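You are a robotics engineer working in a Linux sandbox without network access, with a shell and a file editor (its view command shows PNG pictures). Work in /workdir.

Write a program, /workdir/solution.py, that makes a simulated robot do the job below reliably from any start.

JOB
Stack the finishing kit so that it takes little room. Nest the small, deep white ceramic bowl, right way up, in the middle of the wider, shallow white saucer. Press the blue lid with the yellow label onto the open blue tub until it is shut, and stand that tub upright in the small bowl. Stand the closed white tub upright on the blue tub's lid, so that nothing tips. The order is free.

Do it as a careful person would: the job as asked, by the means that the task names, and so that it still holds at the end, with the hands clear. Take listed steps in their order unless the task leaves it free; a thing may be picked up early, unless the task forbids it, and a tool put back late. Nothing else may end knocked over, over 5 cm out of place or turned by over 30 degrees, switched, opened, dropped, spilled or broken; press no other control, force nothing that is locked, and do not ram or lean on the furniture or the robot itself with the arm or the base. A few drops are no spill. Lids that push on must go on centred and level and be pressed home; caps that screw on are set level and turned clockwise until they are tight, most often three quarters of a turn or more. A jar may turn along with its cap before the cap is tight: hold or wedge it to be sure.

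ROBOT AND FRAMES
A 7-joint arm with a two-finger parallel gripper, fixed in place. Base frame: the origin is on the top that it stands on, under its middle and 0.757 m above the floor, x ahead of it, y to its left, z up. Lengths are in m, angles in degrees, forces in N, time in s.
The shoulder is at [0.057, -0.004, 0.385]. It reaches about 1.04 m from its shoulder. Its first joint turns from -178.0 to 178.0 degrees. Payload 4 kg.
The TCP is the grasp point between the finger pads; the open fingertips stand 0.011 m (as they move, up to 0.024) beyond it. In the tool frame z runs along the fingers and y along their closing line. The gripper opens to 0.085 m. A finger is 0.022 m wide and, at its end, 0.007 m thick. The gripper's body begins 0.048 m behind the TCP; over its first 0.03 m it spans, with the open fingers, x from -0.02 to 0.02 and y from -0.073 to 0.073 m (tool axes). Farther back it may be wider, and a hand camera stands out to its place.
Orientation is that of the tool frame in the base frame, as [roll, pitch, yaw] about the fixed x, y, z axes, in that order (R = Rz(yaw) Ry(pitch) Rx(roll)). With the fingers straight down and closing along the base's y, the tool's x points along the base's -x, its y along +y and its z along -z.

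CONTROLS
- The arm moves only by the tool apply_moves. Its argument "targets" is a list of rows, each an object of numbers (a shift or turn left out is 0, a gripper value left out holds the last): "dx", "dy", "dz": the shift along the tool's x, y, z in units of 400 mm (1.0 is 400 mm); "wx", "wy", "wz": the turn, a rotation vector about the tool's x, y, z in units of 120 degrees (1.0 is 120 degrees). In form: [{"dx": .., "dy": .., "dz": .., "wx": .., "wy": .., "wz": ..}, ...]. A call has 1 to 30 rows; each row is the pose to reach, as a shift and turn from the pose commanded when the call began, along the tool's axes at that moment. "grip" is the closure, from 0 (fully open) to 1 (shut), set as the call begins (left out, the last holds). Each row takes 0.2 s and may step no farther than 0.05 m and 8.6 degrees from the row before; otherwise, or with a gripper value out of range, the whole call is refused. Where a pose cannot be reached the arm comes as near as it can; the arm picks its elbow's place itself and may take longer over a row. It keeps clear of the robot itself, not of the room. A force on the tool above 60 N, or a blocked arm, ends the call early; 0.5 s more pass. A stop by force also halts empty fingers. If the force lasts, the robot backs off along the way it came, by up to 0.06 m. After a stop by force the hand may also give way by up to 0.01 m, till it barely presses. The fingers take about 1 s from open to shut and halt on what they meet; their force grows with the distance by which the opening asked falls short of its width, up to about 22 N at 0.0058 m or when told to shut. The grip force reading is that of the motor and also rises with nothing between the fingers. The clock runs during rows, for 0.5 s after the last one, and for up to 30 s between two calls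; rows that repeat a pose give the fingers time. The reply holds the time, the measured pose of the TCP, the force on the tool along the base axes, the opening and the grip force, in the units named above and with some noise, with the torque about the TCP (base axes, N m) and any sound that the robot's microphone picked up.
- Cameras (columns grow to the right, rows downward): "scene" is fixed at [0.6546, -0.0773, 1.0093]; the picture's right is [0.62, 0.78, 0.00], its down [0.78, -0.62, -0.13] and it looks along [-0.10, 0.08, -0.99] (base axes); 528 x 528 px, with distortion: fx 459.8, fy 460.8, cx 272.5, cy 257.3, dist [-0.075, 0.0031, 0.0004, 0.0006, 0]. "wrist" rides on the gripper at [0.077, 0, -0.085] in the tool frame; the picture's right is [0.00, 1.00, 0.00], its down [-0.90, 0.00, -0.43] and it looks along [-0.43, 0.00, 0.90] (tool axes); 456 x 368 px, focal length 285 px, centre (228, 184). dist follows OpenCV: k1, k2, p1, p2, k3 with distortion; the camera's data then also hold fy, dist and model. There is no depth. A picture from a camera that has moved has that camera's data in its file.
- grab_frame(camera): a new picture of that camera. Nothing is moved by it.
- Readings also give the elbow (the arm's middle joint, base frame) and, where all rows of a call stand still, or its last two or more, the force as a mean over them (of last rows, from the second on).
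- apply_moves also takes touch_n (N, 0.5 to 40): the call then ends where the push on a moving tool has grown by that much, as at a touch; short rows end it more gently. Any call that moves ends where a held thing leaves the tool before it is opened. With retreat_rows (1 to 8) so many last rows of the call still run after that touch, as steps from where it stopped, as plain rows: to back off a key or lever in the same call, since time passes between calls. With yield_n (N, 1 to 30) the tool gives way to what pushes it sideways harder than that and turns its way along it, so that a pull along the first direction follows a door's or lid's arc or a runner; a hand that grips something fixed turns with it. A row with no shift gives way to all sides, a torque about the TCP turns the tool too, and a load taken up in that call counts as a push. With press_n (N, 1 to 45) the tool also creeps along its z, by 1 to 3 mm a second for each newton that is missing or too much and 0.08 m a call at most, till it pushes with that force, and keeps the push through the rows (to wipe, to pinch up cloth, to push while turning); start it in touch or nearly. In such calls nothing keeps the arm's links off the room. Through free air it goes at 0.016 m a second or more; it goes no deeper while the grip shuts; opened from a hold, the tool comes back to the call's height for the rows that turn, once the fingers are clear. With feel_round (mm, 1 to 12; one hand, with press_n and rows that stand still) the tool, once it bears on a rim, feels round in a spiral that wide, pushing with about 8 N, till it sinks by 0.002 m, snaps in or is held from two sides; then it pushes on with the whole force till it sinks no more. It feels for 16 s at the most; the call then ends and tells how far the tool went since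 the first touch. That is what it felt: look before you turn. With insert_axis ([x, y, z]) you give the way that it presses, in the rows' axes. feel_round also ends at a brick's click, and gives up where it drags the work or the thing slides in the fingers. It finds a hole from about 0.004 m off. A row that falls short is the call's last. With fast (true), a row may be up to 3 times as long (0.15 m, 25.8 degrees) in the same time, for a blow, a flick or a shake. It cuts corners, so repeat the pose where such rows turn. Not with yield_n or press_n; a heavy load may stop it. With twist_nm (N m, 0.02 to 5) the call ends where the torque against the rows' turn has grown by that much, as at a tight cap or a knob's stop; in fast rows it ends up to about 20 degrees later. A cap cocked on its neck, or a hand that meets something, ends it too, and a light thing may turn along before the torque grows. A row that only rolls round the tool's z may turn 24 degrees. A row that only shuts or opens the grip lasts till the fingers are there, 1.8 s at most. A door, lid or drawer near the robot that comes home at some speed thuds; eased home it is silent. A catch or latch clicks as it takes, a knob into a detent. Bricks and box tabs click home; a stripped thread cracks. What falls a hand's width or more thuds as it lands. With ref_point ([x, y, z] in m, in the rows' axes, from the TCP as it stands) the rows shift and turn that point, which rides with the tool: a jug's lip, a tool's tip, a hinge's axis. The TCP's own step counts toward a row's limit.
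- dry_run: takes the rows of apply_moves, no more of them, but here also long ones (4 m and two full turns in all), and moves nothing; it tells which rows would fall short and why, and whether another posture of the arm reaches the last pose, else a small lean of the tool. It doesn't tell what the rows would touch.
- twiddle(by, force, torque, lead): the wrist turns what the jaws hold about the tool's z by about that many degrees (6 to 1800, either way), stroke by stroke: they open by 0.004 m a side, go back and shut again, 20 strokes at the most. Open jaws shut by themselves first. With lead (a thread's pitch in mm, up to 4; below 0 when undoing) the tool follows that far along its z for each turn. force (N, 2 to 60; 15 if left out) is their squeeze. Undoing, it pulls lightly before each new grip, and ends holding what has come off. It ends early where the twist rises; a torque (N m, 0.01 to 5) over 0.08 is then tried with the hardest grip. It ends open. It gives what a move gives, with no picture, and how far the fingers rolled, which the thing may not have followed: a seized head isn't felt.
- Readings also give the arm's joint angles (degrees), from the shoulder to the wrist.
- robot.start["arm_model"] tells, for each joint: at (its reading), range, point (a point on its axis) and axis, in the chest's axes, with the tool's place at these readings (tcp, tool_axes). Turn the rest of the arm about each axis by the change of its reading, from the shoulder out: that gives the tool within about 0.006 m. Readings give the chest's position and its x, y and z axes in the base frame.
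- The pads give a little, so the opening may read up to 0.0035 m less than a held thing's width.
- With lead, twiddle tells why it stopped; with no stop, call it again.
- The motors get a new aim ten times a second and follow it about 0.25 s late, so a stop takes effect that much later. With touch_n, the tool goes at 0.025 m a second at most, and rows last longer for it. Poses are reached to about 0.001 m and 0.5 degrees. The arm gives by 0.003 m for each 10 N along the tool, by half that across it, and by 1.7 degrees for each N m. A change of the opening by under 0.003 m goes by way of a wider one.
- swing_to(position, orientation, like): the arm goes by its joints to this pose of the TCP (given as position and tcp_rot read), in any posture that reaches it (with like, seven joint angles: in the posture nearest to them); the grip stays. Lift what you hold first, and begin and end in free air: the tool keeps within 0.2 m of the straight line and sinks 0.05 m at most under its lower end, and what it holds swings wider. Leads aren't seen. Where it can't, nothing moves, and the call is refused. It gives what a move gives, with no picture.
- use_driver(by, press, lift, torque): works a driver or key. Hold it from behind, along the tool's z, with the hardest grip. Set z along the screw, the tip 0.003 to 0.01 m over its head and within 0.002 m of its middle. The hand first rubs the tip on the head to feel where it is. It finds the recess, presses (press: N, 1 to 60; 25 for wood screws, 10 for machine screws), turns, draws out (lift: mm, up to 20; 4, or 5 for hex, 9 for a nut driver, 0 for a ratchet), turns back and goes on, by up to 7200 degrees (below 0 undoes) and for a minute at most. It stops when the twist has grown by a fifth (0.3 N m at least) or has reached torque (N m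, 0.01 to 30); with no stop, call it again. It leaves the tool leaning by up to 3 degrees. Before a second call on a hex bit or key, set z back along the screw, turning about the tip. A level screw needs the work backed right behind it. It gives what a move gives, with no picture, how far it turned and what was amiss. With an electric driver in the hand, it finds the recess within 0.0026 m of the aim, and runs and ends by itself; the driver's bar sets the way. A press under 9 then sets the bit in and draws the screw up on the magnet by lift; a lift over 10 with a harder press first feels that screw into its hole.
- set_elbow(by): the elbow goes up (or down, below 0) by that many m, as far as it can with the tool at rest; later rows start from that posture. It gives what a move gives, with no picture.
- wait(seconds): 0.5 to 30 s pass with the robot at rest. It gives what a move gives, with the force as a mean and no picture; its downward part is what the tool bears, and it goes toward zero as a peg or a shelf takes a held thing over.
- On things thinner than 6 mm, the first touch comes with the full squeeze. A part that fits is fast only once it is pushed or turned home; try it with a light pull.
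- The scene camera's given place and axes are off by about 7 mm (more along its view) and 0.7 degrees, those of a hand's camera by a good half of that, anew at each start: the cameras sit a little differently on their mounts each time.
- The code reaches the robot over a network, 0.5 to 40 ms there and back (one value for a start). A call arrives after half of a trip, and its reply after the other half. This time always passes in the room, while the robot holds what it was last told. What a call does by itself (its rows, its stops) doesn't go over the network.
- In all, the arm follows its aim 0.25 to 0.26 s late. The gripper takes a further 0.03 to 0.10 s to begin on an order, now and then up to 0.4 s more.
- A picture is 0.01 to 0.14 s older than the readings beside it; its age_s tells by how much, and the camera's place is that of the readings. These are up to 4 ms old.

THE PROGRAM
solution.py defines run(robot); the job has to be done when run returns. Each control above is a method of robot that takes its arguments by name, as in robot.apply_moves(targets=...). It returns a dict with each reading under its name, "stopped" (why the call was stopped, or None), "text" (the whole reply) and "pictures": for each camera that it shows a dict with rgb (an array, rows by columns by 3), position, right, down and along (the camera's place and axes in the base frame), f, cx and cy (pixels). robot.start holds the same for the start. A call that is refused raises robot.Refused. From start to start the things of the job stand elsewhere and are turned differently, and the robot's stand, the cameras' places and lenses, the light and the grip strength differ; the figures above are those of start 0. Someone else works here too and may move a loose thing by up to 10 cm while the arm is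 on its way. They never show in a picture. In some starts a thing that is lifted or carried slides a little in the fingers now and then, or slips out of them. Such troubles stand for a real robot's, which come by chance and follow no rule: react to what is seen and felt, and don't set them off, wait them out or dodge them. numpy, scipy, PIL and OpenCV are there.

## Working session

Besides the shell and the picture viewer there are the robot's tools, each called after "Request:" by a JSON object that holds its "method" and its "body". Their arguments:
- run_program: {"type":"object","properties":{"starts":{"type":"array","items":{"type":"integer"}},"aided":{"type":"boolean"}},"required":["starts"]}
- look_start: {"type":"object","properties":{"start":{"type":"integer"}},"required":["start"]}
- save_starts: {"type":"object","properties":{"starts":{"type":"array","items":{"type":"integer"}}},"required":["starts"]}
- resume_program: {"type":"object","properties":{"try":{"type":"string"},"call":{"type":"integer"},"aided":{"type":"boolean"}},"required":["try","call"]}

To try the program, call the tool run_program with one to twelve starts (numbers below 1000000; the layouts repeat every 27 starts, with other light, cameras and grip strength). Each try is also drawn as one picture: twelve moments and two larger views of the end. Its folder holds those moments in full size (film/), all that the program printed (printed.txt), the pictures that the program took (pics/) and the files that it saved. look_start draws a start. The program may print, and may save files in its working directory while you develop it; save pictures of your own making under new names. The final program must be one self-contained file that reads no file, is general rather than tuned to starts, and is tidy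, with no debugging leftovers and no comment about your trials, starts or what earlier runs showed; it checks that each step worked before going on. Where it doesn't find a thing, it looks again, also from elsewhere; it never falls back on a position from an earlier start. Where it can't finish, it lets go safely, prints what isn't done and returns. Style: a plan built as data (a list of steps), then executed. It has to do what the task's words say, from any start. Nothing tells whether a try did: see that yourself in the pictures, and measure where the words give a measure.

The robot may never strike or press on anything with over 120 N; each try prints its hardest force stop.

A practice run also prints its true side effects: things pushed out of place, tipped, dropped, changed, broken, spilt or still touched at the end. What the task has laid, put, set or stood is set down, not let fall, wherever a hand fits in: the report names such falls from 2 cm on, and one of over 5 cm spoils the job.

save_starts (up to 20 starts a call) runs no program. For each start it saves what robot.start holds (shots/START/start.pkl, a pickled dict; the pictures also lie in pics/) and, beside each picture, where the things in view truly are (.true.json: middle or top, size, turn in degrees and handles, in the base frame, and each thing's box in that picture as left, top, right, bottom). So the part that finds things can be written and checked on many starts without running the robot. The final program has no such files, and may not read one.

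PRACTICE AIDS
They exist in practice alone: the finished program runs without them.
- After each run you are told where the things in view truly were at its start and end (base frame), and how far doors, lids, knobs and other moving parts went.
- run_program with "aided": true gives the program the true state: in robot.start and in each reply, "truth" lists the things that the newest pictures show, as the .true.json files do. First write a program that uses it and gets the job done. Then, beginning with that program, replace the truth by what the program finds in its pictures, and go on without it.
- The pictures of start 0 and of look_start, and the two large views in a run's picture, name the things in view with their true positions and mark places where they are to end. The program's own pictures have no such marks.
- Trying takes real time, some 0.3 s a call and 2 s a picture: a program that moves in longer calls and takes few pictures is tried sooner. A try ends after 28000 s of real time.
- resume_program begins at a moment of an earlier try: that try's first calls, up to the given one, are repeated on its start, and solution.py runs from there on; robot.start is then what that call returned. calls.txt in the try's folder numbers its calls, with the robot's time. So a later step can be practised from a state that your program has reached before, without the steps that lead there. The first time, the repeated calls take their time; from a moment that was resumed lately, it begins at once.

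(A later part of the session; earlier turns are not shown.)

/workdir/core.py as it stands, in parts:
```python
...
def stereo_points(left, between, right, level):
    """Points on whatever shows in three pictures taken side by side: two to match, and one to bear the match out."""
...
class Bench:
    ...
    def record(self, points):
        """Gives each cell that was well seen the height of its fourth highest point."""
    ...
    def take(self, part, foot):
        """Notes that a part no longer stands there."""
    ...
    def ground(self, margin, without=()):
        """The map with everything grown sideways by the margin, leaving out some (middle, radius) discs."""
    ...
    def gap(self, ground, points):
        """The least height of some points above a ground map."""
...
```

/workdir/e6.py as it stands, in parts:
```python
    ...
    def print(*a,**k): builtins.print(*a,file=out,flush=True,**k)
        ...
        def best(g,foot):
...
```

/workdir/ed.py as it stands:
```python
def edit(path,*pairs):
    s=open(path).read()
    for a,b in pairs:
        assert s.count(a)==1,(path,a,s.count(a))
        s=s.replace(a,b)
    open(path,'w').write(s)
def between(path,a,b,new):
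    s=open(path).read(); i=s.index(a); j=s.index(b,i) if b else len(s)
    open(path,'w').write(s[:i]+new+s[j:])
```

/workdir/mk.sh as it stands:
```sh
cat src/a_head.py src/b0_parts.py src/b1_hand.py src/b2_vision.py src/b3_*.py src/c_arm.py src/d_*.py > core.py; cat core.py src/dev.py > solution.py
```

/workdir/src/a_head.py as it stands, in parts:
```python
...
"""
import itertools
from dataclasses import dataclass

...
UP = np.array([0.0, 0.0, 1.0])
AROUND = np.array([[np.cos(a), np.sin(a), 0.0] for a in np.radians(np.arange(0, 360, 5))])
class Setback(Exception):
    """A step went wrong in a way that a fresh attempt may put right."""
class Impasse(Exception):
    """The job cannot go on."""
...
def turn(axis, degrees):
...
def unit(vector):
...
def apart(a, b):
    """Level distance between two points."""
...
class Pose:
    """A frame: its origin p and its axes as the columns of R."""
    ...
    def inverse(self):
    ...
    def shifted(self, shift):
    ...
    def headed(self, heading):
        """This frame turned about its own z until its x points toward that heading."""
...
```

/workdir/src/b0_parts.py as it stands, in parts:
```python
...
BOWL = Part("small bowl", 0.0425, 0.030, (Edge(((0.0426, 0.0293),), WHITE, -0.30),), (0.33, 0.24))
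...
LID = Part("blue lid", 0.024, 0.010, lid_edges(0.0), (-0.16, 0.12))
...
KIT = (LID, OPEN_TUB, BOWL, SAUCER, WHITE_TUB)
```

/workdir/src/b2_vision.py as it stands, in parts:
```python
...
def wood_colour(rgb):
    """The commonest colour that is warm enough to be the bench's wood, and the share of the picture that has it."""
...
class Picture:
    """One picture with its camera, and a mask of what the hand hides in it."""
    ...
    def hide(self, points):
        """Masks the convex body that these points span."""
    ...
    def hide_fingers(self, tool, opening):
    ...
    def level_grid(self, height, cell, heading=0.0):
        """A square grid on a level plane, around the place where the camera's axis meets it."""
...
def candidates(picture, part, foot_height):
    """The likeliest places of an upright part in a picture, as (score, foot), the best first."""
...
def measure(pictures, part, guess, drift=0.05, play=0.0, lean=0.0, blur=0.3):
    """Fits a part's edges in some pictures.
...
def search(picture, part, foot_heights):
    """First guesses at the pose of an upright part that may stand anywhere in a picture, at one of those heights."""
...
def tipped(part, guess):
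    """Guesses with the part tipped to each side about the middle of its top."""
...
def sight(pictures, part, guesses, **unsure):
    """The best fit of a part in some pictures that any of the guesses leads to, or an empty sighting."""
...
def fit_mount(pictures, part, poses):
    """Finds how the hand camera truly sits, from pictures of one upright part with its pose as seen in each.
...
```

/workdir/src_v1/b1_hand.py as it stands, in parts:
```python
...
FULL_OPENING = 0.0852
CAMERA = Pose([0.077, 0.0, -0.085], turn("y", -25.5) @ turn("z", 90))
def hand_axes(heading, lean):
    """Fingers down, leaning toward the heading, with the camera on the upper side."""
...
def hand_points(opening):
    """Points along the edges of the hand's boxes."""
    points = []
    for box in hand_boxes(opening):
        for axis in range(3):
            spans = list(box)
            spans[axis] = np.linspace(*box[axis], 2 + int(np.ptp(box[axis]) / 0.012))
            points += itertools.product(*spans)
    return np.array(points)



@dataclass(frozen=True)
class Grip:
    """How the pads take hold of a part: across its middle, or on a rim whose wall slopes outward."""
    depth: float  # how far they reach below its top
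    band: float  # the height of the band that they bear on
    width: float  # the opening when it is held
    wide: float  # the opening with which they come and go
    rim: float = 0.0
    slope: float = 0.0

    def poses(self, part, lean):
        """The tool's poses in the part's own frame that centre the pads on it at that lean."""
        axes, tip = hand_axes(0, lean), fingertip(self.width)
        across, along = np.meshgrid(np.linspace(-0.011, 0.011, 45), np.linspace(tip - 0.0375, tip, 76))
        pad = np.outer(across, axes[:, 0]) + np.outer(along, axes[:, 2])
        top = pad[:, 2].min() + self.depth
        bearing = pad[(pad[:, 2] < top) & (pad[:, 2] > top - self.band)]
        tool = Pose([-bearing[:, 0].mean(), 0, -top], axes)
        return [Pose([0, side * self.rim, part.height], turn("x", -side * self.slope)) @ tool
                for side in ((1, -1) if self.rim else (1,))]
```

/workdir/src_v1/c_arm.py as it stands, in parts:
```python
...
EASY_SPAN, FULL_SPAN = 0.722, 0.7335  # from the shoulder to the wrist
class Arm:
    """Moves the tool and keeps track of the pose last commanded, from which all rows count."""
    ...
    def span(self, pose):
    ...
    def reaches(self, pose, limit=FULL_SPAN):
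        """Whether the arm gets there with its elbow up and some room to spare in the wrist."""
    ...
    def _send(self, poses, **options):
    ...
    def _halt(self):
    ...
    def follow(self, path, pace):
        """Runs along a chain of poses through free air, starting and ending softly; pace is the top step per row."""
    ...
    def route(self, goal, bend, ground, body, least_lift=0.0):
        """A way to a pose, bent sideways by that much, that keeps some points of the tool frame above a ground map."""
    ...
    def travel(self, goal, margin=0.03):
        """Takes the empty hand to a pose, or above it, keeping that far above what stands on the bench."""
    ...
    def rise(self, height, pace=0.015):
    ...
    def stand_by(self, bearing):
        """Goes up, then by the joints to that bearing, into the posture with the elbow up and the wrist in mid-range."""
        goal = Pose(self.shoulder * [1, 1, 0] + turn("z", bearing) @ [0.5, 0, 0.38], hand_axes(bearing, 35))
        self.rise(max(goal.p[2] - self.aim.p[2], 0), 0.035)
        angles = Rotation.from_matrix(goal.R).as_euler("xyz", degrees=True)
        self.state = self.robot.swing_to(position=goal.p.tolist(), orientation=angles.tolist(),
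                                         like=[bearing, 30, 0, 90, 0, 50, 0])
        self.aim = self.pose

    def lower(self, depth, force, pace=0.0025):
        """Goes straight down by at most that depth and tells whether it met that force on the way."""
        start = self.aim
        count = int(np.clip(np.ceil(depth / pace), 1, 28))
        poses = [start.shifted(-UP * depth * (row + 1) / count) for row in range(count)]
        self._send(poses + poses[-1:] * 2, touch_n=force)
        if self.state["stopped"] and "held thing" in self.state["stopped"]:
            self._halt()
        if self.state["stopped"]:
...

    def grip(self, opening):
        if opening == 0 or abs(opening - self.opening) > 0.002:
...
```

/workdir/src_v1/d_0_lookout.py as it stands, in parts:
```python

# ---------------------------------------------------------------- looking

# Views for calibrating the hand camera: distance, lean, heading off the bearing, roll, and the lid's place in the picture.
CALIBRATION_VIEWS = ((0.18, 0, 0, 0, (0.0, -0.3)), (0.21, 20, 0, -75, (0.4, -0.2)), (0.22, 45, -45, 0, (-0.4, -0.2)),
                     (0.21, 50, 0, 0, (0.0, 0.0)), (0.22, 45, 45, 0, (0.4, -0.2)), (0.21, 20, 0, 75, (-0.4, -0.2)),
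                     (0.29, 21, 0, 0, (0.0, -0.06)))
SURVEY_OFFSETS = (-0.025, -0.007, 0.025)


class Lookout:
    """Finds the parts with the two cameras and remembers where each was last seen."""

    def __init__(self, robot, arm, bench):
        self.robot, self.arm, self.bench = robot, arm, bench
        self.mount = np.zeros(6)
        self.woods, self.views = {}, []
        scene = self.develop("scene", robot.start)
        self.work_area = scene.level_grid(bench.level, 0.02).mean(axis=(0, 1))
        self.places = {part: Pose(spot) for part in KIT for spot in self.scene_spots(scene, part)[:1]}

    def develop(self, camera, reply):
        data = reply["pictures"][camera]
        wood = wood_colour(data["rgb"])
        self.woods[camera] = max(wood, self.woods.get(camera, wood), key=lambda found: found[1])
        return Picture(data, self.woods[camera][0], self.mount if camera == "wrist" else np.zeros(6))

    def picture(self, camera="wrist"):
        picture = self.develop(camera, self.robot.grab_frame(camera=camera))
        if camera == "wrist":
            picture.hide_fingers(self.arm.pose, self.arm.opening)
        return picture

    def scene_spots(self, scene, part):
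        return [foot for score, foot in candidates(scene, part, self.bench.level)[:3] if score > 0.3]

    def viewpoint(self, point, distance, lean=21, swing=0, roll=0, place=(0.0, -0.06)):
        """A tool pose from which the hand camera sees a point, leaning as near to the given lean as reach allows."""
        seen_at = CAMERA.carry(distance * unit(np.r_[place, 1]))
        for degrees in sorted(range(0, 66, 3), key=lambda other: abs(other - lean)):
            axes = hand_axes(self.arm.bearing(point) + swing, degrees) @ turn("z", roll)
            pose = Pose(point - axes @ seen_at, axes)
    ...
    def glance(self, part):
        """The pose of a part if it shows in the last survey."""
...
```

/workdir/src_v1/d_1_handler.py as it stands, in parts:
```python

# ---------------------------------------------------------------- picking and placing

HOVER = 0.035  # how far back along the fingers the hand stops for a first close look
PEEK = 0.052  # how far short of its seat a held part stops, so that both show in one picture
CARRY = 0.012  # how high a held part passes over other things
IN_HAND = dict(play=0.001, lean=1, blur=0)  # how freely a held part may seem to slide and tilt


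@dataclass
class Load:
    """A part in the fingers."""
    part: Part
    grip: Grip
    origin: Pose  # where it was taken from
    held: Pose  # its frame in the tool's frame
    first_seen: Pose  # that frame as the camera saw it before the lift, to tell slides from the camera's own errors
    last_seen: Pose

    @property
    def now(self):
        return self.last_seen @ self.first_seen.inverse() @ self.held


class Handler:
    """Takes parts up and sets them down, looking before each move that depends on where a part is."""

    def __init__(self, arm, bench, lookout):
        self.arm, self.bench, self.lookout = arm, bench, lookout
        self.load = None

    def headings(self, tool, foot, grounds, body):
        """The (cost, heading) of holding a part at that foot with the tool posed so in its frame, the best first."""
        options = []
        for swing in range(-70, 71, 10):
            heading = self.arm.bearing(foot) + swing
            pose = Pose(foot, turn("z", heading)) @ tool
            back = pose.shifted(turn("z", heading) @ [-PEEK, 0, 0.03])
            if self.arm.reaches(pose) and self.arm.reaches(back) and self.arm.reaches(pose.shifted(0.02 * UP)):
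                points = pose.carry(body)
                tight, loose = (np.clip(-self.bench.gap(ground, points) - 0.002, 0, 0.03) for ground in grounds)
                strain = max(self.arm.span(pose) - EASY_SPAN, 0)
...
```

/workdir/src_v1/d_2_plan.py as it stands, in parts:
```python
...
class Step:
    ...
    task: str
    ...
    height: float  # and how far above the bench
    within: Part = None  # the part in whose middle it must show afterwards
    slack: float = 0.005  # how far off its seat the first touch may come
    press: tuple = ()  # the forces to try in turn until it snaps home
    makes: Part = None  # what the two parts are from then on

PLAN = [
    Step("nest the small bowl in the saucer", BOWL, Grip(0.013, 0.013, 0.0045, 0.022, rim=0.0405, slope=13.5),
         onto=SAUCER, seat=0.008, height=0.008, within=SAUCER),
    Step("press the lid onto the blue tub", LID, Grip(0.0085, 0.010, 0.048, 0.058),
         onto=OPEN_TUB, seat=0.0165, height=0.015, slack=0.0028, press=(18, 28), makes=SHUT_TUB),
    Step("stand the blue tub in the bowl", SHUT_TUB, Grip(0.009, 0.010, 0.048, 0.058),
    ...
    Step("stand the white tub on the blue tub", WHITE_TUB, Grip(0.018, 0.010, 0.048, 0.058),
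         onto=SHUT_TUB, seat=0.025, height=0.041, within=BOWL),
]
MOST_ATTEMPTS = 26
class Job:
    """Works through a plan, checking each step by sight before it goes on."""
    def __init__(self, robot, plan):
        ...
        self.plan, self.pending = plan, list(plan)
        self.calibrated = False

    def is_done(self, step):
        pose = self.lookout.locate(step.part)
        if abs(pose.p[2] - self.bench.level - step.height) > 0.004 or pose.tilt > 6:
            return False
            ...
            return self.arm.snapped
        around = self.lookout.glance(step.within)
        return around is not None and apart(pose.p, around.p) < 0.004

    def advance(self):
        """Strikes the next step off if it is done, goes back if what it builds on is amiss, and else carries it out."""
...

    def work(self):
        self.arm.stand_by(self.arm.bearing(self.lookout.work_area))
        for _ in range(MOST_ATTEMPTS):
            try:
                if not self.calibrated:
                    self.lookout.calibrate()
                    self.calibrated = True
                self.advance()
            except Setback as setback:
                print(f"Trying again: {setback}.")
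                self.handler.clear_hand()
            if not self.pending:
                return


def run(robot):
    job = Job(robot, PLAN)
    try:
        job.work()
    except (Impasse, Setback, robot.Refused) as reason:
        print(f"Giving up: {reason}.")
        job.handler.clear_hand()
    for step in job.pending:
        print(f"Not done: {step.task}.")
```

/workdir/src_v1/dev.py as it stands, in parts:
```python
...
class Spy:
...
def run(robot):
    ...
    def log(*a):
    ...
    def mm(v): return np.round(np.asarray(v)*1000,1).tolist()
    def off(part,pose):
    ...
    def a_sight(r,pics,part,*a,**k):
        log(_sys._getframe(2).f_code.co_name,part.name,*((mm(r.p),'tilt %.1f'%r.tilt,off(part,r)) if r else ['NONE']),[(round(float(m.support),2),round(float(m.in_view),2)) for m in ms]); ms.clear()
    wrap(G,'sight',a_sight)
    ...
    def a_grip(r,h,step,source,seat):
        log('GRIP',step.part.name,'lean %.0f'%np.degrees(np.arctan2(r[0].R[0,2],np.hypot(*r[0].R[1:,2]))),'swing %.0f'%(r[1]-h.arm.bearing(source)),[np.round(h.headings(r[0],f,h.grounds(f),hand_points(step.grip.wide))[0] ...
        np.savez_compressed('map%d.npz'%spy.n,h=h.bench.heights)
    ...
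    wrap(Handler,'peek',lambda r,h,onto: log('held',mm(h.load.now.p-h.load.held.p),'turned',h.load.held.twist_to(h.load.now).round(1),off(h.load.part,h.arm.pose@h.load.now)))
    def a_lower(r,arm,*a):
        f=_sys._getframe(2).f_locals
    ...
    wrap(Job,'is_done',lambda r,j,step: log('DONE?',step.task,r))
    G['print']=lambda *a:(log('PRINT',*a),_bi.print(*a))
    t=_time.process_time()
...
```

```bash
cd /workdir && python3 - <<'E'
from ed import *
# ---- hand
edit('src/b1_hand.py',('''    return np.array(points)



@dataclass''','''    return np.array(points)


@dataclass'''),
('''    rim: float = 0.0
    slope: float = 0.0
''','''    rim: float = 0.0
    slope: float = 0.0
    sway: float = 1.0  # by how many degrees it may be expected to tilt between the pads

    @property
    def slippage(self):
        """How freely a held part may seem to slide and tilt; it slides down far sooner than aside."""
        return dict(drift=0.0003 * self.sway, play=0.004, lean=self.sway, blur=0)
'''))
open('src/b1_hand.py','a').write('\n')
# ---- arm
edit('src/c_arm.py',('''        self.state = self.robot.swing_to(position=goal.p.tolist(), orientation=angles.tolist(),
                                         like=[bearing, 30, 0, 90, 0, 50, 0])
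        self.aim = self.pose
''','''        try:
            self.state = self.robot.swing_to(position=goal.p.tolist(), orientation=angles.tolist(),
                                             like=[bearing, 30, 0, 90, 0, 50, 0])
            self.aim = self.pose
        except self.robot.Refused:
            self.travel(goal)
'''))
between('src/c_arm.py','    def lower(','    def grip(','''    def lower(self, depth, force, pace=0.0025, axis=UP):
        """Goes down an axis by at most that depth and tells whether it met that force on the way."""
        start = self.aim
        count = int(np.clip(np.ceil(depth / pace), 1, 28))
        poses = [start.shifted(-axis * depth * (row + 1) / count) for row in range(count)]
        self._send(poses + poses[-1:] * 2, touch_n=force)
        if self.state["stopped"] and "held thing" in self.state["stopped"]:
            self._halt()
        if self.state["stopped"]:
            self.aim = start.shifted(axis * min((self.pose.p - start.p) @ axis, 0))
        return bool(self.state["stopped"])

''')
# ---- lookout
open('src/d_0_lookout.py','w').write('''

# ---------------------------------------------------------------- looking

# Views for calibrating the hand camera: distance, lean, heading off the bearing, roll, and the lid's place in the picture.
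CALIBRATION_VIEWS = ((0.18, 0, 0, 0, (0.0, -0.3)), (0.21, 20, 0, -75, (0.4, -0.2)), (0.22, 45, -45, 0, (-0.4, -0.2)),
                     (0.21, 50, 0, 0, (0.0, 0.0)), (0.22, 45, 45, 0, (0.4, -0.2)), (0.21, 20, 0, 75, (-0.4, -0.2)),
                     (0.29, 21, 0, 0, (0.0, -0.06)))
SURVEY_OFFSETS = (-0.025, -0.007, 0.025)
NEAR, FAR = 0.29, 0.42  # the distances from which to measure a part, and from which to search for it


class Lookout:
    """Finds the parts with the two cameras and remembers where each was last seen."""

    def __init__(self, robot, arm, bench):
        self.robot, self.arm, self.bench = robot, arm, bench
        self.mount, self.calibrated = np.zeros(6), False
        self.woods, self.views = {}, []
        scene = self.develop("scene", robot.start)
        self.work_area = scene.level_grid(bench.level, 0.02).mean(axis=(0, 1))
        self.places = {part: Pose(spot) for part in KIT for spot in self.scene_spots(scene, part)[:1]}

    def develop(self, camera, reply):
        data = reply["pictures"][camera]
        wood = wood_colour(data["rgb"])
        self.woods[camera] = max(wood, self.woods.get(camera, wood), key=lambda found: found[1])
        return Picture(data, self.woods[camera][0], self.mount if camera == "wrist" else np.zeros(6))

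    def picture(self, camera="wrist"):
        picture = self.develop(camera, self.robot.grab_frame(camera=camera))
        if camera == "wrist":
            picture.hide_fingers(self.arm.pose, self.arm.opening)
        return picture

    def scene_spots(self, scene, part):
        return [foot for _, foot in candidates(scene, part, self.bench.level)]

    def viewpoint(self, point, distance, lean=21, swing=0, roll=0, place=(0.0, -0.06)):
        """A tool pose from which the hand camera sees a point, leaning as near to the given lean as reach allows."""
        seen_at = CAMERA.carry(distance * unit(np.r_[place, 1]))
        for degrees in sorted(range(0, 66, 3), key=lambda other: abs(other - lean)):
            axes = hand_axes(self.arm.bearing(point) + swing, degrees) @ turn("z", roll)
            pose = Pose(point - axes @ seen_at, axes)
            if self.arm.reaches(pose, EASY_SPAN - 0.005):
                return pose
        return None

    def survey(self, point, distance):
        """Takes pictures side by side above a point and maps what stands around it; tells whether it got there."""
        pose = self.viewpoint(point, distance)
        if pose is None:
            return False
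        stops = [pose.shifted(offset * pose.R[:, 1]) for offset in SURVEY_OFFSETS]
        self.arm.travel(stops[0])
        if self.arm.twisted:
            self.arm.stand_by(self.arm.bearing(point))
            self.arm.travel(stops[0])
        self.arm.grip(FULL_OPENING)
        lift = (self.arm.aim.p[2] - pose.p[2]) * UP
        self.views = [self.picture()]
        for stop in stops[1:]:
            self.arm.follow([stop.shifted(lift)], 0.02)
            self.views.append(self.picture())
        self.bench.record(stereo_points(*self.views, self.bench.level))
        return True

    def spots(self, part):
        """Where to look for a part, and from how far: the likeliest places first, then all around."""
        last = self.places[part].p if part in self.places else self.work_area
        if part in self.places:
            yield last, NEAR
            yield last, FAR
        bearing = self.arm.bearing(last)
        self.arm.stand_by(bearing - 60 * np.sign(bearing + 1e-3))
        yield from ((spot, FAR) for spot in self.scene_spots(self.picture("scene"), part))
        yield from ((last * [1, 1, 0] + 0.25 * outward, FAR) for outward in AROUND[::12])

    def recognise(self, part, foot_height):
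        """The pose of a part that shows in the last survey, be it upright or askew."""
        level = self.bench.level
        guesses = list(search(self.views[0], part, (foot_height, level)))
        upright = sight(self.views, part, guesses, play=0.004, lean=1.5)
        if upright.support < 0.9:
            leaning = [pose for guess in guesses[:2] for pose in tipped(part, guess)]
            askew = sight(self.views, part, leaning, play=0.01, lean=10)
            if askew.support > max(upright.support + 0.05, 0.7) and askew.pose.tilt > 5:
                return askew.pose
        if not upright.pose or upright.pose.p[2] < level - (0.01 if self.calibrated else 0.03):
            return None
        x, y, z = upright.pose.p
        return measure(self.views, part, Pose([x, y, z if z > level + 0.003 else level])).pose

    def locate(self, part):
        """Finds a part, measures it from straight above and maps its surroundings."""
        for spot, distance in self.spots(part):
            for _ in range(3):
                pose = self.survey(spot + part.height * UP, distance) and self.recognise(part, spot[2])
                if not pose:
                    break
                if apart(pose.p, spot) < 0.05 and distance == NEAR:
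                    self.places[part] = pose
                    return pose
                spot, distance = pose.p, NEAR
        raise Impasse(f"the {part.name} was not found right way up")

    def find_again(self, pictures, part):
        """The pose of a part if it shows in some pictures, at the height at which it was last seen."""
        was = self.places[part]
        unsure = dict(play=0.002, lean=2) if was.tilt > 5 else {}
        pose = sight(pictures, part, itertools.chain([was], search(pictures[0], part, [was.p[2]])), **unsure).pose
        self.places[part] = pose or was
        return pose

    def calibrate(self):
        """Finds how the hand camera sits on its mount, and the level of the bench, by viewing the lid from all sides."""
        foot = self.locate(LID).p
        pictures, poses = [], []
        for view in CALIBRATION_VIEWS:
            viewpoint = self.viewpoint(foot + LID.height * UP, *view)
            if viewpoint is None:
                continue
            self.arm.travel(viewpoint)
            picture = self.picture()
            pose = sight([picture], LID, search(picture, LID, [foot[2]]), play=0.01).pose
            if pose and apart(pose.p, foot) > 0.025:
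                raise Setback("the lid moved while the camera was being calibrated")
            if pose:
                pictures.append(picture)
                poses.append(pose)
        if len(pictures) < 5:
            raise Setback("the lid was not seen from enough sides")
        mount, foot, worst_miss = fit_mount(pictures, LID, poses)
        if worst_miss > 0.7:
            raise Setback("the views of the lid disagree")
        self.mount, self.bench.level, self.places[LID], self.calibrated = mount, foot[2], Pose(foot), True
''')
open('src/d_1_handler.py','w').write('''

# ---------------------------------------------------------------- picking and placing

HOVER = 0.035  # how far back along the fingers the hand stops for a first close look
PEEK = 0.052  # how far short of its seat a held part stops, so that both show in one picture
CARRY = 0.012  # how high a held part passes over other things


@dataclass
class Load:
    """A part in the fingers."""
    part: Part
    grip: Grip
    origin: Pose  # where it was taken from
    held: Pose  # its frame in the tool's frame
    first_seen: Pose  # that frame as the camera saw it before the lift, to tell slides from the camera's own errors
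    last_seen: Pose

    @property
    def now(self):
        return self.last_seen @ self.first_seen.inverse() @ self.held


class Handler:
    """Takes parts up and sets them down, looking before each move that depends on where a part is."""

    def __init__(self, arm, bench, lookout):
        self.arm, self.bench, self.lookout = arm, bench, lookout
        self.load = None
        self.bad_grips = []

    def headings(self, tool, stance, grounds, body):
        """The (cost, heading) of holding a part in that stance with the tool posed so in its frame, the best first."""
        options = []
        for swing in range(-70, 71, 10):
            heading = self.arm.bearing(stance.p) + swing
            pose = stance.headed(heading) @ tool
            back = pose.shifted(turn("z", heading) @ [-PEEK, 0, 0.03])
            if self.arm.reaches(pose) and self.arm.reaches(back) and self.arm.reaches(pose.shifted(0.02 * UP)):
                points = pose.carry(body)
                tight, loose = (np.clip(-self.bench.gap(ground, points) - 0.002, 0, 0.03) for ground in grounds)
                strain = max(self.arm.span(pose) - EASY_SPAN, 0)
                tried = sum(apart(pose.p, bad.p) < 0.02 and pose.R[:, 1] @ bad.R[:, 1] > 0.9 for bad in self.bad_grips)
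                options.append((600 * tight + 100 * loose + 150 * strain + 3 * tried + abs(swing) / 100, heading))
        return sorted(options)

    def grounds(self, foot):
        """Ground maps with a tight and a loose margin, without the parts that stand at that foot."""
        discs = [(pose.p, part.radius + 0.010) for part, pose in self.lookout.places.items() if apart(pose.p, foot) < 0.02]
        return [self.bench.ground(margin, discs) for margin in (0.005, 0.02)]

    def choose_grip(self, step, source, seat):
        """The tool's pose in the part's frame and the heading at the source that suit both ends of the move best."""
        body, grounds = hand_points(step.grip.wide), (self.grounds(source.p), self.grounds(seat.p))
        choices = []
        for lean in range(0, 68, 3):
            for tool in step.grip.poses(step.part, lean):
                ends = [self.headings(tool, stance, maps, body) for stance, maps in zip((source, seat), grounds)]
                if all(ends):
                    choices.append((ends[0][0][0] + ends[1][0][0] + lean / 40, tool, ends[0][0][1]))
        if not choices:
            raise Impasse(f"the {step.part.name} or its place is out of reach")
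        return min(choices, key=lambda choice: choice[0])[1:]

    def relook(self, part, slack):
        """Checks in a fresh picture that a part is still within slack of its place, and notes where exactly."""
        was = self.lookout.places[part]
        pose = self.lookout.find_again([self.lookout.picture()], part)
        if not pose or apart(pose.p, was.p) > slack:
            raise Setback(f"the {part.name} is not where it was")

    def pick(self, step):
        arm, places, part = self.arm, self.lookout.places, step.part
        tool, heading = self.choose_grip(step, places[part], Pose(places[step.onto].p + step.seat * UP))

        def grip_pose(above):
            return places[part].headed(heading) @ Pose(above * UP) @ tool

        arm.grip(step.grip.wide)
        arm.travel(grip_pose(0.02).shifted(HOVER * (0.3 * UP - grip_pose(0).R[:, 2])), margin=0.02)
        self.relook(part, 0.01)
        self.bad_grips.append(grip_pose(0))  # until it has proved good
        arm.follow([grip_pose(step.grip.depth + 0.012)], 0.012)
        self.relook(part, 0.003)
        axis = places[part].R[:, 2]
        if arm.lower((arm.aim.p - grip_pose(0).p) @ axis, 3, axis=axis) and (arm.pose.p - grip_pose(0).p) @ axis > 0.002:
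            raise Setback(f"the fingers met something on the way down to the {part.name}")
        self.relook(part, 0.003)
        arm.grip(0)
        if abs(arm.opening - step.grip.width) > 0.003:
            raise Setback(f"the fingers did not close on the {part.name}")
        self.load = self.inspect_grip(step, heading)
        self.bad_grips.pop()
        self.bench.take(part, self.load.origin.p)
        arm.rise(CARRY, 0.006)

    def inspect_grip(self, step, heading):
        """Measures how a part sits between the fingers that have just closed on it."""
        picture, to_tool = self.lookout.picture(), self.arm.pose.inverse()
        origin = self.lookout.find_again([picture], step.part)
        if not origin:
            raise Setback(f"the {step.part.name} does not sit well in the fingers")
        origin = origin.headed(heading)
        seen = to_tool @ measure([picture], step.part, origin, **step.grip.slippage).pose
        return Load(step.part, step.grip, origin, to_tool @ origin, seen, seen)

    def carry(self, goal):
        """Takes the held part to a pose, or above it if something is in the way."""
        load = self.load
        self.arm.carry(goal @ load.now.inverse(), max(CARRY, load.grip.depth), load.now.carry(load.part.hull))

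    def peek(self, onto):
        """Measures in one picture how the held part sits in the fingers, and gives the pose of what it is to go onto."""
        load, picture = self.load, self.lookout.picture()
        expected = self.arm.pose @ load.last_seen
        slid = [expected.shifted(-slide * UP) for slide in np.arange(0, load.grip.depth + 0.003, 0.003)]
        seen = sight([picture], load.part, slid, **load.grip.slippage).pose
        if not seen:
            raise Setback(f"the {load.part.name} has shifted in the fingers")
        load.last_seen = self.arm.pose.inverse() @ seen
        picture.hide(seen.carry(1.05 * load.part.hull))
        return self.lookout.find_again([picture], onto)

    def place(self, step):
        for _ in range(6):
            target = self.lookout.places[step.onto].p
            options = self.headings(self.load.now.inverse(), Pose(target + step.seat * UP), self.grounds(target),
                                    hand_points(step.grip.wide))
            if not options:
                raise Setback(f"the {step.onto.name} is out of reach with this grip")
            axes = turn("z", options[0][1])
            self.carry(Pose(target + axes @ [-PEEK, 0, step.onto.height + CARRY], axes))
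            seen = self.peek(step.onto)
            if not seen or apart(seen.p, target) > 0.02:
                raise Setback(f"the {step.onto.name} is not where it was")
            if apart(seen.p, target) < 0.004 and self.seat(step, Pose(seen.p + step.seat * UP, axes)):
                self.let_go()
                return
        raise Setback(f"the {step.part.name} would not go into place")

    def seat(self, step, goal):
        """Lowers the held part onto its seat and presses it if need be; if it does not go home, lifts it clear again."""
        arm, final = self.arm, goal @ self.load.now.inverse()
        above = max((arm.aim @ self.load.now).p[2] - goal.p[2], step.onto.height + 0.008 - step.seat)
        arm.follow([final.shifted(above * UP)], 0.015)
        home = arm.lower(above + step.slack + 0.001, 2) and abs(arm.pose.p[2] - final.p[2]) < step.slack
        for force in step.press:
            if home and not arm.snapped:
                arm.lower(force * 0.0015, force, 0.001)
        if (home and not step.press) or (step.press and arm.snapped):
            return True
        arm.rise(final.p[2] + above - arm.aim.p[2], 0.008)
        return False

    def let_go(self):
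        load, self.load = self.load, None
        self.lookout.places[load.part] = Pose((self.arm.pose @ load.now).p)
        self.arm.grip(load.grip.wide - 0.004)
        self.arm.rise(0.06, 0.01)

    def clear_hand(self):
        """Puts back whatever is still held, or notes where it was lost, and leaves the hand open and clear."""
        arm, load = self.arm, self.load
        if load and arm.opening > load.grip.width - 0.003:
            try:
                self.carry(load.origin.shifted(CARRY * UP))
                arm.lower((arm.aim @ load.now).p[2] - self.bench.level + 0.01, 2)
            except Setback:
                if arm.opening > load.grip.width - 0.003:
                    arm.lower(0.12, 2)
            self.let_go()
        else:
            if load:
                self.load = None
                self.lookout.places[load.part] = Pose([*(arm.pose @ load.now).p[:2], self.bench.level])
            arm.grip(min(arm.opening + 0.012, FULL_OPENING))
            arm.rise(0.06, 0.01)
''')
edit('src/d_2_plan.py',
('''    within: Part = None  # the part in whose middle it must show afterwards
''','''    within: Part = None  # the part in whose middle it must show afterwards
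    leeway: float = 0.004  # how far off that middle it may be
'''),
('rim=0.0405, slope=13.5)','rim=0.0405, slope=13.5, sway=3)'),
('height=0.041, within=BOWL)','height=0.041, within=BOWL, leeway=0.006)'),
('''        self.calibrated = False
''',''),
('pose.tilt > 6','pose.tilt > 5'),
('''        around = self.lookout.glance(step.within)
        return around is not None and apart(pose.p, around.p) < 0.004
''','''        around = step.within in self.lookout.places and self.lookout.find_again(self.lookout.views, step.within)
        return bool(around) and apart(pose.p, around.p) < step.leeway
'''))
between('src/d_2_plan.py','    def work(self):',None,'''    def work(self):
        self.arm.stand_by(self.arm.bearing(self.lookout.work_area))
        upset = False
        for _ in range(MOST_ATTEMPTS):
            try:
                if upset:
                    self.handler.clear_hand()
                upset = False
                if not self.lookout.calibrated:
                    self.lookout.calibrate()
                self.advance()
            except Setback as setback:
                print(f"Trying again: {setback}.")
                upset = True
            if not self.pending:
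                return
        raise Impasse("too many attempts have failed")


def run(robot):
    job = Job(robot, PLAN)
    troubles = (Impasse, Setback, robot.Refused)
    try:
        job.work()
    except troubles as reason:
        print(f"Giving up: {reason}.")
        with contextlib.suppress(*troubles):
            job.handler.clear_hand()
    for step in job.pending:
        print(f"Not done: {step.task}.")
''')
edit('src/a_head.py',('import itertools\n','import contextlib\nimport itertools\n'))
edit('src/dev.py',
('''        log(_sys._getframe(2).f_code.co_name,part.name,*((mm(r.p),'tilt %.1f'%r.tilt,off(part,r)) if r else ['NONE'])''','''        r=r.pose
        log(_sys._getframe(3).f_code.co_name,_sys._getframe(2).f_code.co_name,part.name,*((mm(r.p),'tilt %.1f'%r.tilt,off(part,r)) if r else ['NONE'])'''),
('h.arm.bearing(source))','h.arm.bearing(source.p))'),('h.grounds(f)','h.grounds(f.p)'),
('def a_lower(r,arm,*a):','def a_lower(r,arm,*a,**k):'),
('''    G['print']=''','''    if STRESS:
        import zlib; rng=np.random.default_rng(zlib.crc32(robot.start['pictures']['scene']['rgb'].tobytes())); dropped=set(); take=Arm._take
        def t2(arm,route,pace):
            f=_sys._getframe(2).f_locals
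            if pace<.03 and _sys._getframe(3).f_code.co_name=='place' and f['load'].part not in dropped:
                load=f['load']; dropped.add(load.part)
                if rng.random()<STRESS:
                    share=rng.uniform(-.07,.04); end=route[-1]; fw=(end@load.now).R[:,0]
                    cut=route[:max(2,len(route)+int(share*100))] if share<0 else route+[end.shifted(fw*share)]
                    take(arm,cut,pace); log('STRESS drop',load.part.name,'%.3f'%share,mm((arm.pose@load.now).p)); arm.grip(load.grip.width+.006); arm.grip(0); raise Setback('stress drop')
            take(arm,route,pace)
        Arm._take=t2
    G['print']='''))
open('src/dev.py','a').write('STRESS=0.6\n')
E
sh mk.sh; python3 -c "import solution"; grep -n "f_back\|_getframe" src/dev.py | cut -c1-220
```

```text
15:                f=_sys._getframe(2); tag=f.f_code.co_name; part=f.f_locals.get('part') or f.f_locals.get('onto') or f.f_back.f_locals.get('part')
44:        log(_sys._getframe(3).f_code.co_name,_sys._getframe(2).f_code.co_name,part.name,*((mm(r.p),'tilt %.1f'%r.tilt,off(part,r)) if r else ['NONE']),[(round(float(m.support),2),round(float(m.in_view),2)) for m in ms
53:        f=_sys._getframe(2).f_locals
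63:            f=_sys._getframe(2).f_locals
64:            if pace<.03 and _sys._getframe(3).f_code.co_name=='place' and f['load'].part not in dropped:
```

```bash
cd /workdir && python3 - <<'E'
from ed import *
edit('src/d_1_handler.py',
('''        """Checks in a fresh picture that a part is still within slack of its place, and notes where exactly."""
        was = self.lookout.places[part]
        pose = self.lookout.find_again([self.lookout.picture()], part)
        if not pose or apart(pose.p, was.p) > slack:
            raise Setback(f"the {part.name} is not where it was")
''','''        """Checks that a part is still within slack of its place, notes where exactly, and gives the picture."""
        was, picture = self.lookout.places[part], self.lookout.picture()
        pose = self.lookout.find_again([picture], part)
        if not pose or apart(pose.p, was.p) > slack:
            raise Setback(f"the {part.name} is not where it was")
        return picture
'''),
('''        picture, to_tool = self.lookout.picture(), self.arm.pose.inverse()
        origin = self.lookout.find_again([picture], step.part)
        if not origin:
            raise Setback(f"the {step.part.name} does not sit well in the fingers")
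        origin = origin.headed(heading)
''','''        picture, to_tool = self.relook(step.part, 0.008), self.arm.pose.inverse()
        origin = self.lookout.places[step.part].headed(heading)
'''))
E
sh mk.sh; python3 -c "import solution"
```

```text
(no output)
```

Request:
{"method": "run_program", "body": {"starts": [118,124,125,127,128,129], "aided": true}}

```text
start 118: the program ran to its end; ended at 497 s after 242 calls; force stops 0; side effects: wax tub tipped; picture: runs/014_start118/film.png
truly, at the start (base frame, m): dip dish middle [0.91, -0.091, 0.015], turned -49.0 degrees; trinket dish middle [0.677, -0.023, 0.012], turned 77.0 degrees; flux tub middle [0.693, 0.23, 0.011], turned 169.0 degrees; wax tub middle [0.38, 0.0, 0.014], turned 0.0 degrees; flux tub lid middle [0.67, 0.17, 0.005], turned 0.0 degrees; guitar pick middle [0.521, 0.188, 0.004], turned 40.0 degrees; guitar jack plug middle [0.505, 0.474, 0.01], turned 0.0 degrees; tailpiece middle [0.252, 0.44, 0.076], slid to 0.0 (shut -0.003, open 0.003); rosewood offcut middle [0.69, 0.32, 0.004], turned -4.0 degrees; wax tub lid middle [0.38, 0.0, 0.026], turned 0.0 degrees; input jack plug middle [0.648, 0.652, 0.199], turned 0.0 degrees
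truly, at the end (base frame, m): dip dish middle [0.675, -0.023, 0.023], turned -52.0 degrees; trinket dish middle [0.677, -0.023, 0.012], turned 77.0 degrees; wax tub middle [0.592, -0.041, 0.021], turned 51.0 degrees; flux tub lid middle [0.675, -0.023, 0.036], turned -57.0 degrees
truly, parts that move: tailpiece slides from -3 (shut) to 3 (open) mm: 0 at the start, 0 to 0 on the way, 0 at the end; guitar volume knob turns from 0 (shut) to 300 (open) degrees: 300 at the start, 300 to 300 on the way, 300 at the end; guitar bass-cut knob turns from 0 (shut) to 300 (open) degrees: 0 at the start, 0 to 0 on the way, 0 at the end; guitar tone knob turns from 0 (shut) to 300 (open) degrees: 300 at the start, 300 to 300 on the way, 300 at the end; bass tailpiece stud turns from -720 (shut) to 720 (open) degrees: -0 at the start, -0 to -0 on the way, -0 at the end
Trying again: stress drop.
Trying again: stress drop.
Giving up: the white tub was not found right way up.
Not done: stand the white tub on the blue tub.

start 124: the program ran to its end; ended at 474 s after 260 calls; force stops 0; side effects: none; picture: runs/014_start124/film.png
truly, at the start (base frame, m): dip dish middle [0.971, -0.089, 0.015], turned 67.0 degrees; trinket dish middle [0.625, -0.068, 0.012], turned 176.0 degrees; flux tub middle [0.658, 0.238, 0.011], turned 37.0 degrees; wax tub middle [0.43, 0.0, 0.014], turned 0.0 degrees; flux tub lid middle [0.72, 0.17, 0.005], turned 0.0 degrees; wax tub lid middle [0.43, 0.0, 0.026], turned 0.0 degrees; guitar pick middle [0.571, 0.188, 0.004], turned 40.0 degrees; bass tailpiece stud middle [0.298, 0.398, 0.079], turned to -0.0 degrees (shut -720.0, open 720.0); guitar strap middle [0.198, 0.309, 0.009]; tailpiece middle [0.302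, 0.44, 0.076], slid to 0.0 (shut -0.003, open 0.003); notched straightedge middle [0.162, 0.279, 0.004], turned -15.0 degrees; electric guitar middle [-0.042, 0.467, 0.047], turned -5.0 degrees; guitar volume knob middle [0.326, 0.52, 0.078], turned to 300.0 degrees (shut 0.0, open 300.0); guitar jack plug middle [0.555, 0.474, 0.01], turned 0.0 degrees; guitar bass-cut knob middle [0.363, 0.559, 0.071], turned to 0.0 degrees (shut 0.0, open 300.0); guitar tone knob middle [0.303, 0.565, 0.074], turned to 300.0 degrees (shut 0.0, open 300.0)
truly, at the end (base frame, m): dip dish middle [0.625, -0.074, 0.023], turned 53.0 degrees; trinket dish middle [0.625, -0.073, 0.012], turned 174.0 degrees; flux tub lid middle [0.625, -0.074, 0.036], turned 3.0 degrees; wax tub lid middle [0.626, -0.074, 0.067], turned -7.0 degrees; guitar pick middle [0.571, 0.188, 0.004], turned 40.0 degrees
truly, parts that move: bass tailpiece stud turns from -720 (shut) to 720 (open) degrees: -0 at the start, -0 to -0 on the way, -0 at the end; tailpiece slides from -3 (shut) to 3 (open) mm: 0 at the start, 0 to 0 on the way, 0 at the end; guitar volume knob turns from 0 (shut) to 300 (open) degrees: 300 at the start, 300 to 300 on the way, 300 at the end; guitar bass-cut knob turns from 0 (shut) to 300 (open) degrees: 0 at the start, 0 to 0 on the way, 0 at the end; guitar tone knob turns from 0 (shut) to 300 (open) degrees: 300 at the start, 300 to 300 on the way, 300 at the end
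Trying again: the small bowl has shifted in the fingers.
Trying again: a move ended early (stopped in row 15: the held thing left the tool; the commanded pose is now the measured one).
Trying again: stress drop.

start 125: the program ran to its end; ended at 387 s after 214 calls; force stops 0; side effects: flux tub tipped; picture: runs/014_start125/film.png
truly, at the start (base frame, m): dip dish middle [0.862, -0.036, 0.015], turned 55.0 degrees; trinket dish middle [0.674, -0.018, 0.012], turned -111.0 degrees; flux tub middle [0.837, 0.237, 0.011], turned -33.0 degrees; wax tub middle [0.48, 0.0, 0.014], turned 0.0 degrees; flux tub lid middle [0.77, 0.17, 0.005], turned 0.0 degrees; bass tailpiece stud middle [0.348, 0.398, 0.079], turned to -0.0 degrees (shut -720.0, open 720.0); tailpiece middle [0.352, 0.44, 0.076], slid to 0.0 (shut -0.003, open 0.003); treble tailpiece stud middle [0.355, 0.482, 0.079], turned to -0.0 degrees (shut -720.0, open 720.0); electric guitar middle [0.008, 0.467, 0.047], turned -5.0 degrees; guitar strap middle [0.248, 0.309, 0.009]; guitar volume knob middle [0.376, 0.52, 0.078], turned to 300.0 degrees (shut 0.0, open 300.0); notched straightedge middle [0.212, 0.279, 0.004], turned -15.0 degrees; guitar tone knob middle [0.353, 0.565, 0.074], turned to 300.0 degrees (shut 0.0, open 300.0); guitar bass-cut knob middle [0.413, 0.559, 0.071], turned to 0.0 degrees (shut 0.0, open 300.0); capo lever middle [0.092, 0.273, 0.01], turned to -0.0 degrees (shut 0.0, open 25.0); capo middle [0.093, 0.277, 0.011], turned -15.0 degrees
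truly, at the end (base frame, m): dip dish middle [0.674, -0.015, 0.023], turned 39.0 degrees; trinket dish middle [0.674, -0.016, 0.012], turned -110.0 degrees; flux tub middle [0.654, -0.011, 0.036], turned -84.0 degrees; wax tub middle [0.48, 0.0, 0.014], turned 0.0 degrees; flux tub lid middle [0.661, -0.013, 0.042], turned -59.0 degrees
truly, parts that move: bass tailpiece stud turns from -720 (shut) to 720 (open) degrees: -0 at the start, -0 to -0 on the way, -0 at the end; tailpiece slides from -3 (shut) to 3 (open) mm: 0 at the start, 0 to 0 on the way, 0 at the end; treble tailpiece stud turns from -720 (shut) to 720 (open) degrees: -0 at the start, -0 to -0 on the way, -0 at the end; guitar volume knob turns from 0 (shut) to 300 (open) degrees: 300 at the start, 300 to 300 on the way, 300 at the end; guitar tone knob turns from 0 (shut) to 300 (open) degrees: 300 at the start, 300 to 300 on the way, 300 at the end; guitar bass-cut knob turns from 0 (shut) to 300 (open) degrees: 0 at the start, 0 to 0 on the way, 0 at the end; capo lever turns from 0 (shut) to 25 (open) degrees: -0 at the start, -0 to -0 on the way, -0 at the end; amplifier gain knob turns from 0 (shut) to 270 (open) degrees: 135 at the start, 135 to 135 on the way, 135 at the end
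Trying again: stress drop.
Trying again: stress drop.
Giving up: the shut blue tub was not found right way up.
Not done: stand the blue tub in the bowl.
Not done: stand the white tub on the blue tub.

start 127: the program ran to its end; ended at 349 s after 205 calls; force stops 0; side effects: flux tub tipped; picture: runs/014_start127/film.png
truly, at the start (base frame, m): dip dish middle [0.768, -0.083, 0.015], turned 96.0 degrees; trinket dish middle [0.602, -0.016, 0.012], turned 118.0 degrees; flux tub middle [0.804, 0.236, 0.011], turned 14.0 degrees; wax tub middle [0.48, 0.0, 0.014], turned 0.0 degrees; flux tub lid middle [0.77, 0.17, 0.005], turned 0.0 degrees; bass tailpiece stud middle [0.348, 0.398, 0.079], turned to -0.0 degrees (shut -720.0, open 720.0); tailpiece middle [0.352, 0.44, 0.076], slid to 0.0 (shut -0.003, open 0.003); treble tailpiece stud middle [0.355, 0.482, 0.079], turned to -0.0 degrees (shut -720.0, open 720.0); guitar volume knob middle [0.376, 0.52, 0.078], turned to 300.0 degrees (shut 0.0, open 300.0); guitar strap middle [0.248, 0.309, 0.009]; electric guitar middle [0.008, 0.467, 0.047], turned -5.0 degrees; guitar bass-cut knob middle [0.413, 0.559, 0.071], turned to 0.0 degrees (shut 0.0, open 300.0); guitar pick middle [0.621, 0.188, 0.004], turned 40.0 degrees; guitar tone knob middle [0.353, 0.565, 0.074], turned to 300.0 degrees (shut 0.0, open 300.0); notched straightedge middle [0.212, 0.279, 0.004], turned -15.0 degrees; guitar jack plug middle [0.605, 0.474, 0.01], turned 0.0 degrees
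truly, at the end (base frame, m): dip dish middle [0.601, -0.016, 0.023], turned 101.0 degrees; trinket dish middle [0.602, -0.016, 0.012], turned 118.0 degrees; flux tub middle [0.534, 0.107, 0.015], turned 63.0 degrees; wax tub middle [0.48, 0.0, 0.014], turned 0.0 degrees; flux tub lid middle [0.534, 0.107, 0.005], turned 95.0 degrees
truly, parts that move: bass tailpiece stud turns from -720 (shut) to 720 (open) degrees: -0 at the start, -0 to -0 on the way, -0 at the end; tailpiece slides from -3 (shut) to 3 (open) mm: 0 at the start, 0 to 0 on the way, 0 at the end; treble tailpiece stud turns from -720 (shut) to 720 (open) degrees: -0 at the start, -0 to -0 on the way, -0 at the end; guitar volume knob turns from 0 (shut) to 300 (open) degrees: 300 at the start, 300 to 300 on the way, 300 at the end; guitar bass-cut knob turns from 0 (shut) to 300 (open) degrees: 0 at the start, 0 to 0 on the way, 0 at the end; guitar tone knob turns from 0 (shut) to 300 (open) degrees: 300 at the start, 300 to 300 on the way, 300 at the end; pickup switch turns from -20 (shut) to 20 (open) degrees: 20 at the start, 20 to 20 on the way, 20 at the end; capo lever turns from 0 (shut) to 25 (open) degrees: -0 at the start, -0 to -0 on the way, -0 at the end
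Trying again: stress drop.
Trying again: stress drop.
Giving up: the shut blue tub was not found right way up.
Not done: stand the blue tub in the bowl.
Not done: stand the white tub on the blue tub.

start 128: the program ran to its end; ended at 524 s after 304 calls; force stops 0; side effects: none; picture: runs/014_start128/film.png
truly, at the start (base frame, m): dip dish middle [0.963, -0.016, 0.015], turned 92.0 degrees; trinket dish middle [0.695, -0.072, 0.012], turned 170.0 degrees; flux tub middle [0.713, 0.239, 0.011], turned 45.0 degrees; flux tub lid middle [0.67, 0.17, 0.005], turned 0.0 degrees; guitar pick middle [0.521, 0.188, 0.004], turned 40.0 degrees; rosewood offcut middle [0.69, 0.32, 0.004], turned -4.0 degrees; wax tub lid middle [0.38, 0.0, 0.026], turned 0.0 degrees; brown flux dauber middle [0.835, 0.165, 0.035], turned 0.0 degrees; guitar jack plug middle [0.505, 0.474, 0.01], turned 0.0 degrees; wiring jig middle [0.84, 0.25, 0.018], turned 8.0 degrees; microfibre cloth middle [0.707, 0.478, 0.003]; bass tailpiece stud middle [0.248, 0.398, 0.079], turned to -0.0 degrees (shut -720.0, open 720.0); tailpiece middle [0.252, 0.44, 0.076], slid to 0.0 (shut -0.003, open 0.003)
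truly, at the end (base frame, m): dip dish middle [0.696, -0.072, 0.023], turned 88.0 degrees; trinket dish middle [0.695, -0.072, 0.012], turned 170.0 degrees; wax tub middle [0.676, -0.073, 0.054], turned 30.0 degrees; flux tub lid middle [0.697, -0.072, 0.036], turned -20.0 degrees; wax tub lid middle [0.676, -0.073, 0.067], turned 30.0 degrees
truly, parts that move: bass tailpiece stud turns from -720 (shut) to 720 (open) degrees: -0 at the start, -0 to -0 on the way, -0 at the end; tailpiece slides from -3 (shut) to 3 (open) mm: 0 at the start, 0 to 0 on the way, 0 at the end
Trying again: a move ended early (stopped in row 16: the held thing left the tool; the commanded pose is now the measured one).
Trying again: stress drop.
Trying again: stress drop.
Giving up: the shut blue tub was not found right way up.
Not done: stand the white tub on the blue tub.

start 129: the program ran to its end; ended at 278 s after 162 calls; force stops 0; side effects: none; picture: runs/014_start129/film.png
truly, at the start (base frame, m): dip dish middle [0.871, -0.109, 0.015], turned -23.0 degrees; trinket dish middle [0.694, -0.008, 0.012], turned -92.0 degrees; flux tub middle [0.838, 0.163, 0.011], turned -107.0 degrees; wax tub middle [0.48, 0.0, 0.014], turned 0.0 degrees; flux tub lid middle [0.77, 0.17, 0.005], turned 0.0 degrees; wax tub lid middle [0.48, 0.0, 0.026], turned 0.0 degrees
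truly, at the end (base frame, m): dip dish middle [0.696, -0.007, 0.023], turned -30.0 degrees; trinket dish middle [0.694, -0.008, 0.012], turned -92.0 degrees; flux tub middle [0.838, 0.163, 0.011], turned -107.0 degrees; flux tub lid middle [0.776, 0.151, 0.005], turned -147.0 degrees; brown flux dauber middle [0.935, 0.165, 0.035], turned 0.0 degrees
truly, parts that move: bass tailpiece stud turns from -720 (shut) to 720 (open) degrees: -0 at the start, -0 to -0 on the way, -0 at the end; tailpiece slides from -3 (shut) to 3 (open) mm: 0 at the start, 0 to 0 on the way, 0 at the end; treble tailpiece stud turns from -720 (shut) to 720 (open) degrees: -0 at the start, -0 to -0 on the way, -0 at the end; soldering heat knob turns from 0 (shut) to 270 (open) degrees: 0 at the start, 0 to 0 on the way, 0 at the end; guitar bass-cut knob turns from 0 (shut) to 300 (open) degrees: 0 at the start, 0 to 0 on the way, 0 at the end; guitar volume knob turns from 0 (shut) to 300 (open) degrees: 300 at the start, 300 to 300 on the way, 300 at the end
Trying again: the small bowl is not where it was.
Trying again: stress drop.
Giving up: the blue lid was not found right way up.
Not done: press the lid onto the blue tub.
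Not done: stand the blue tub in the bowl.
Not done: stand the white tub on the blue tub.
```

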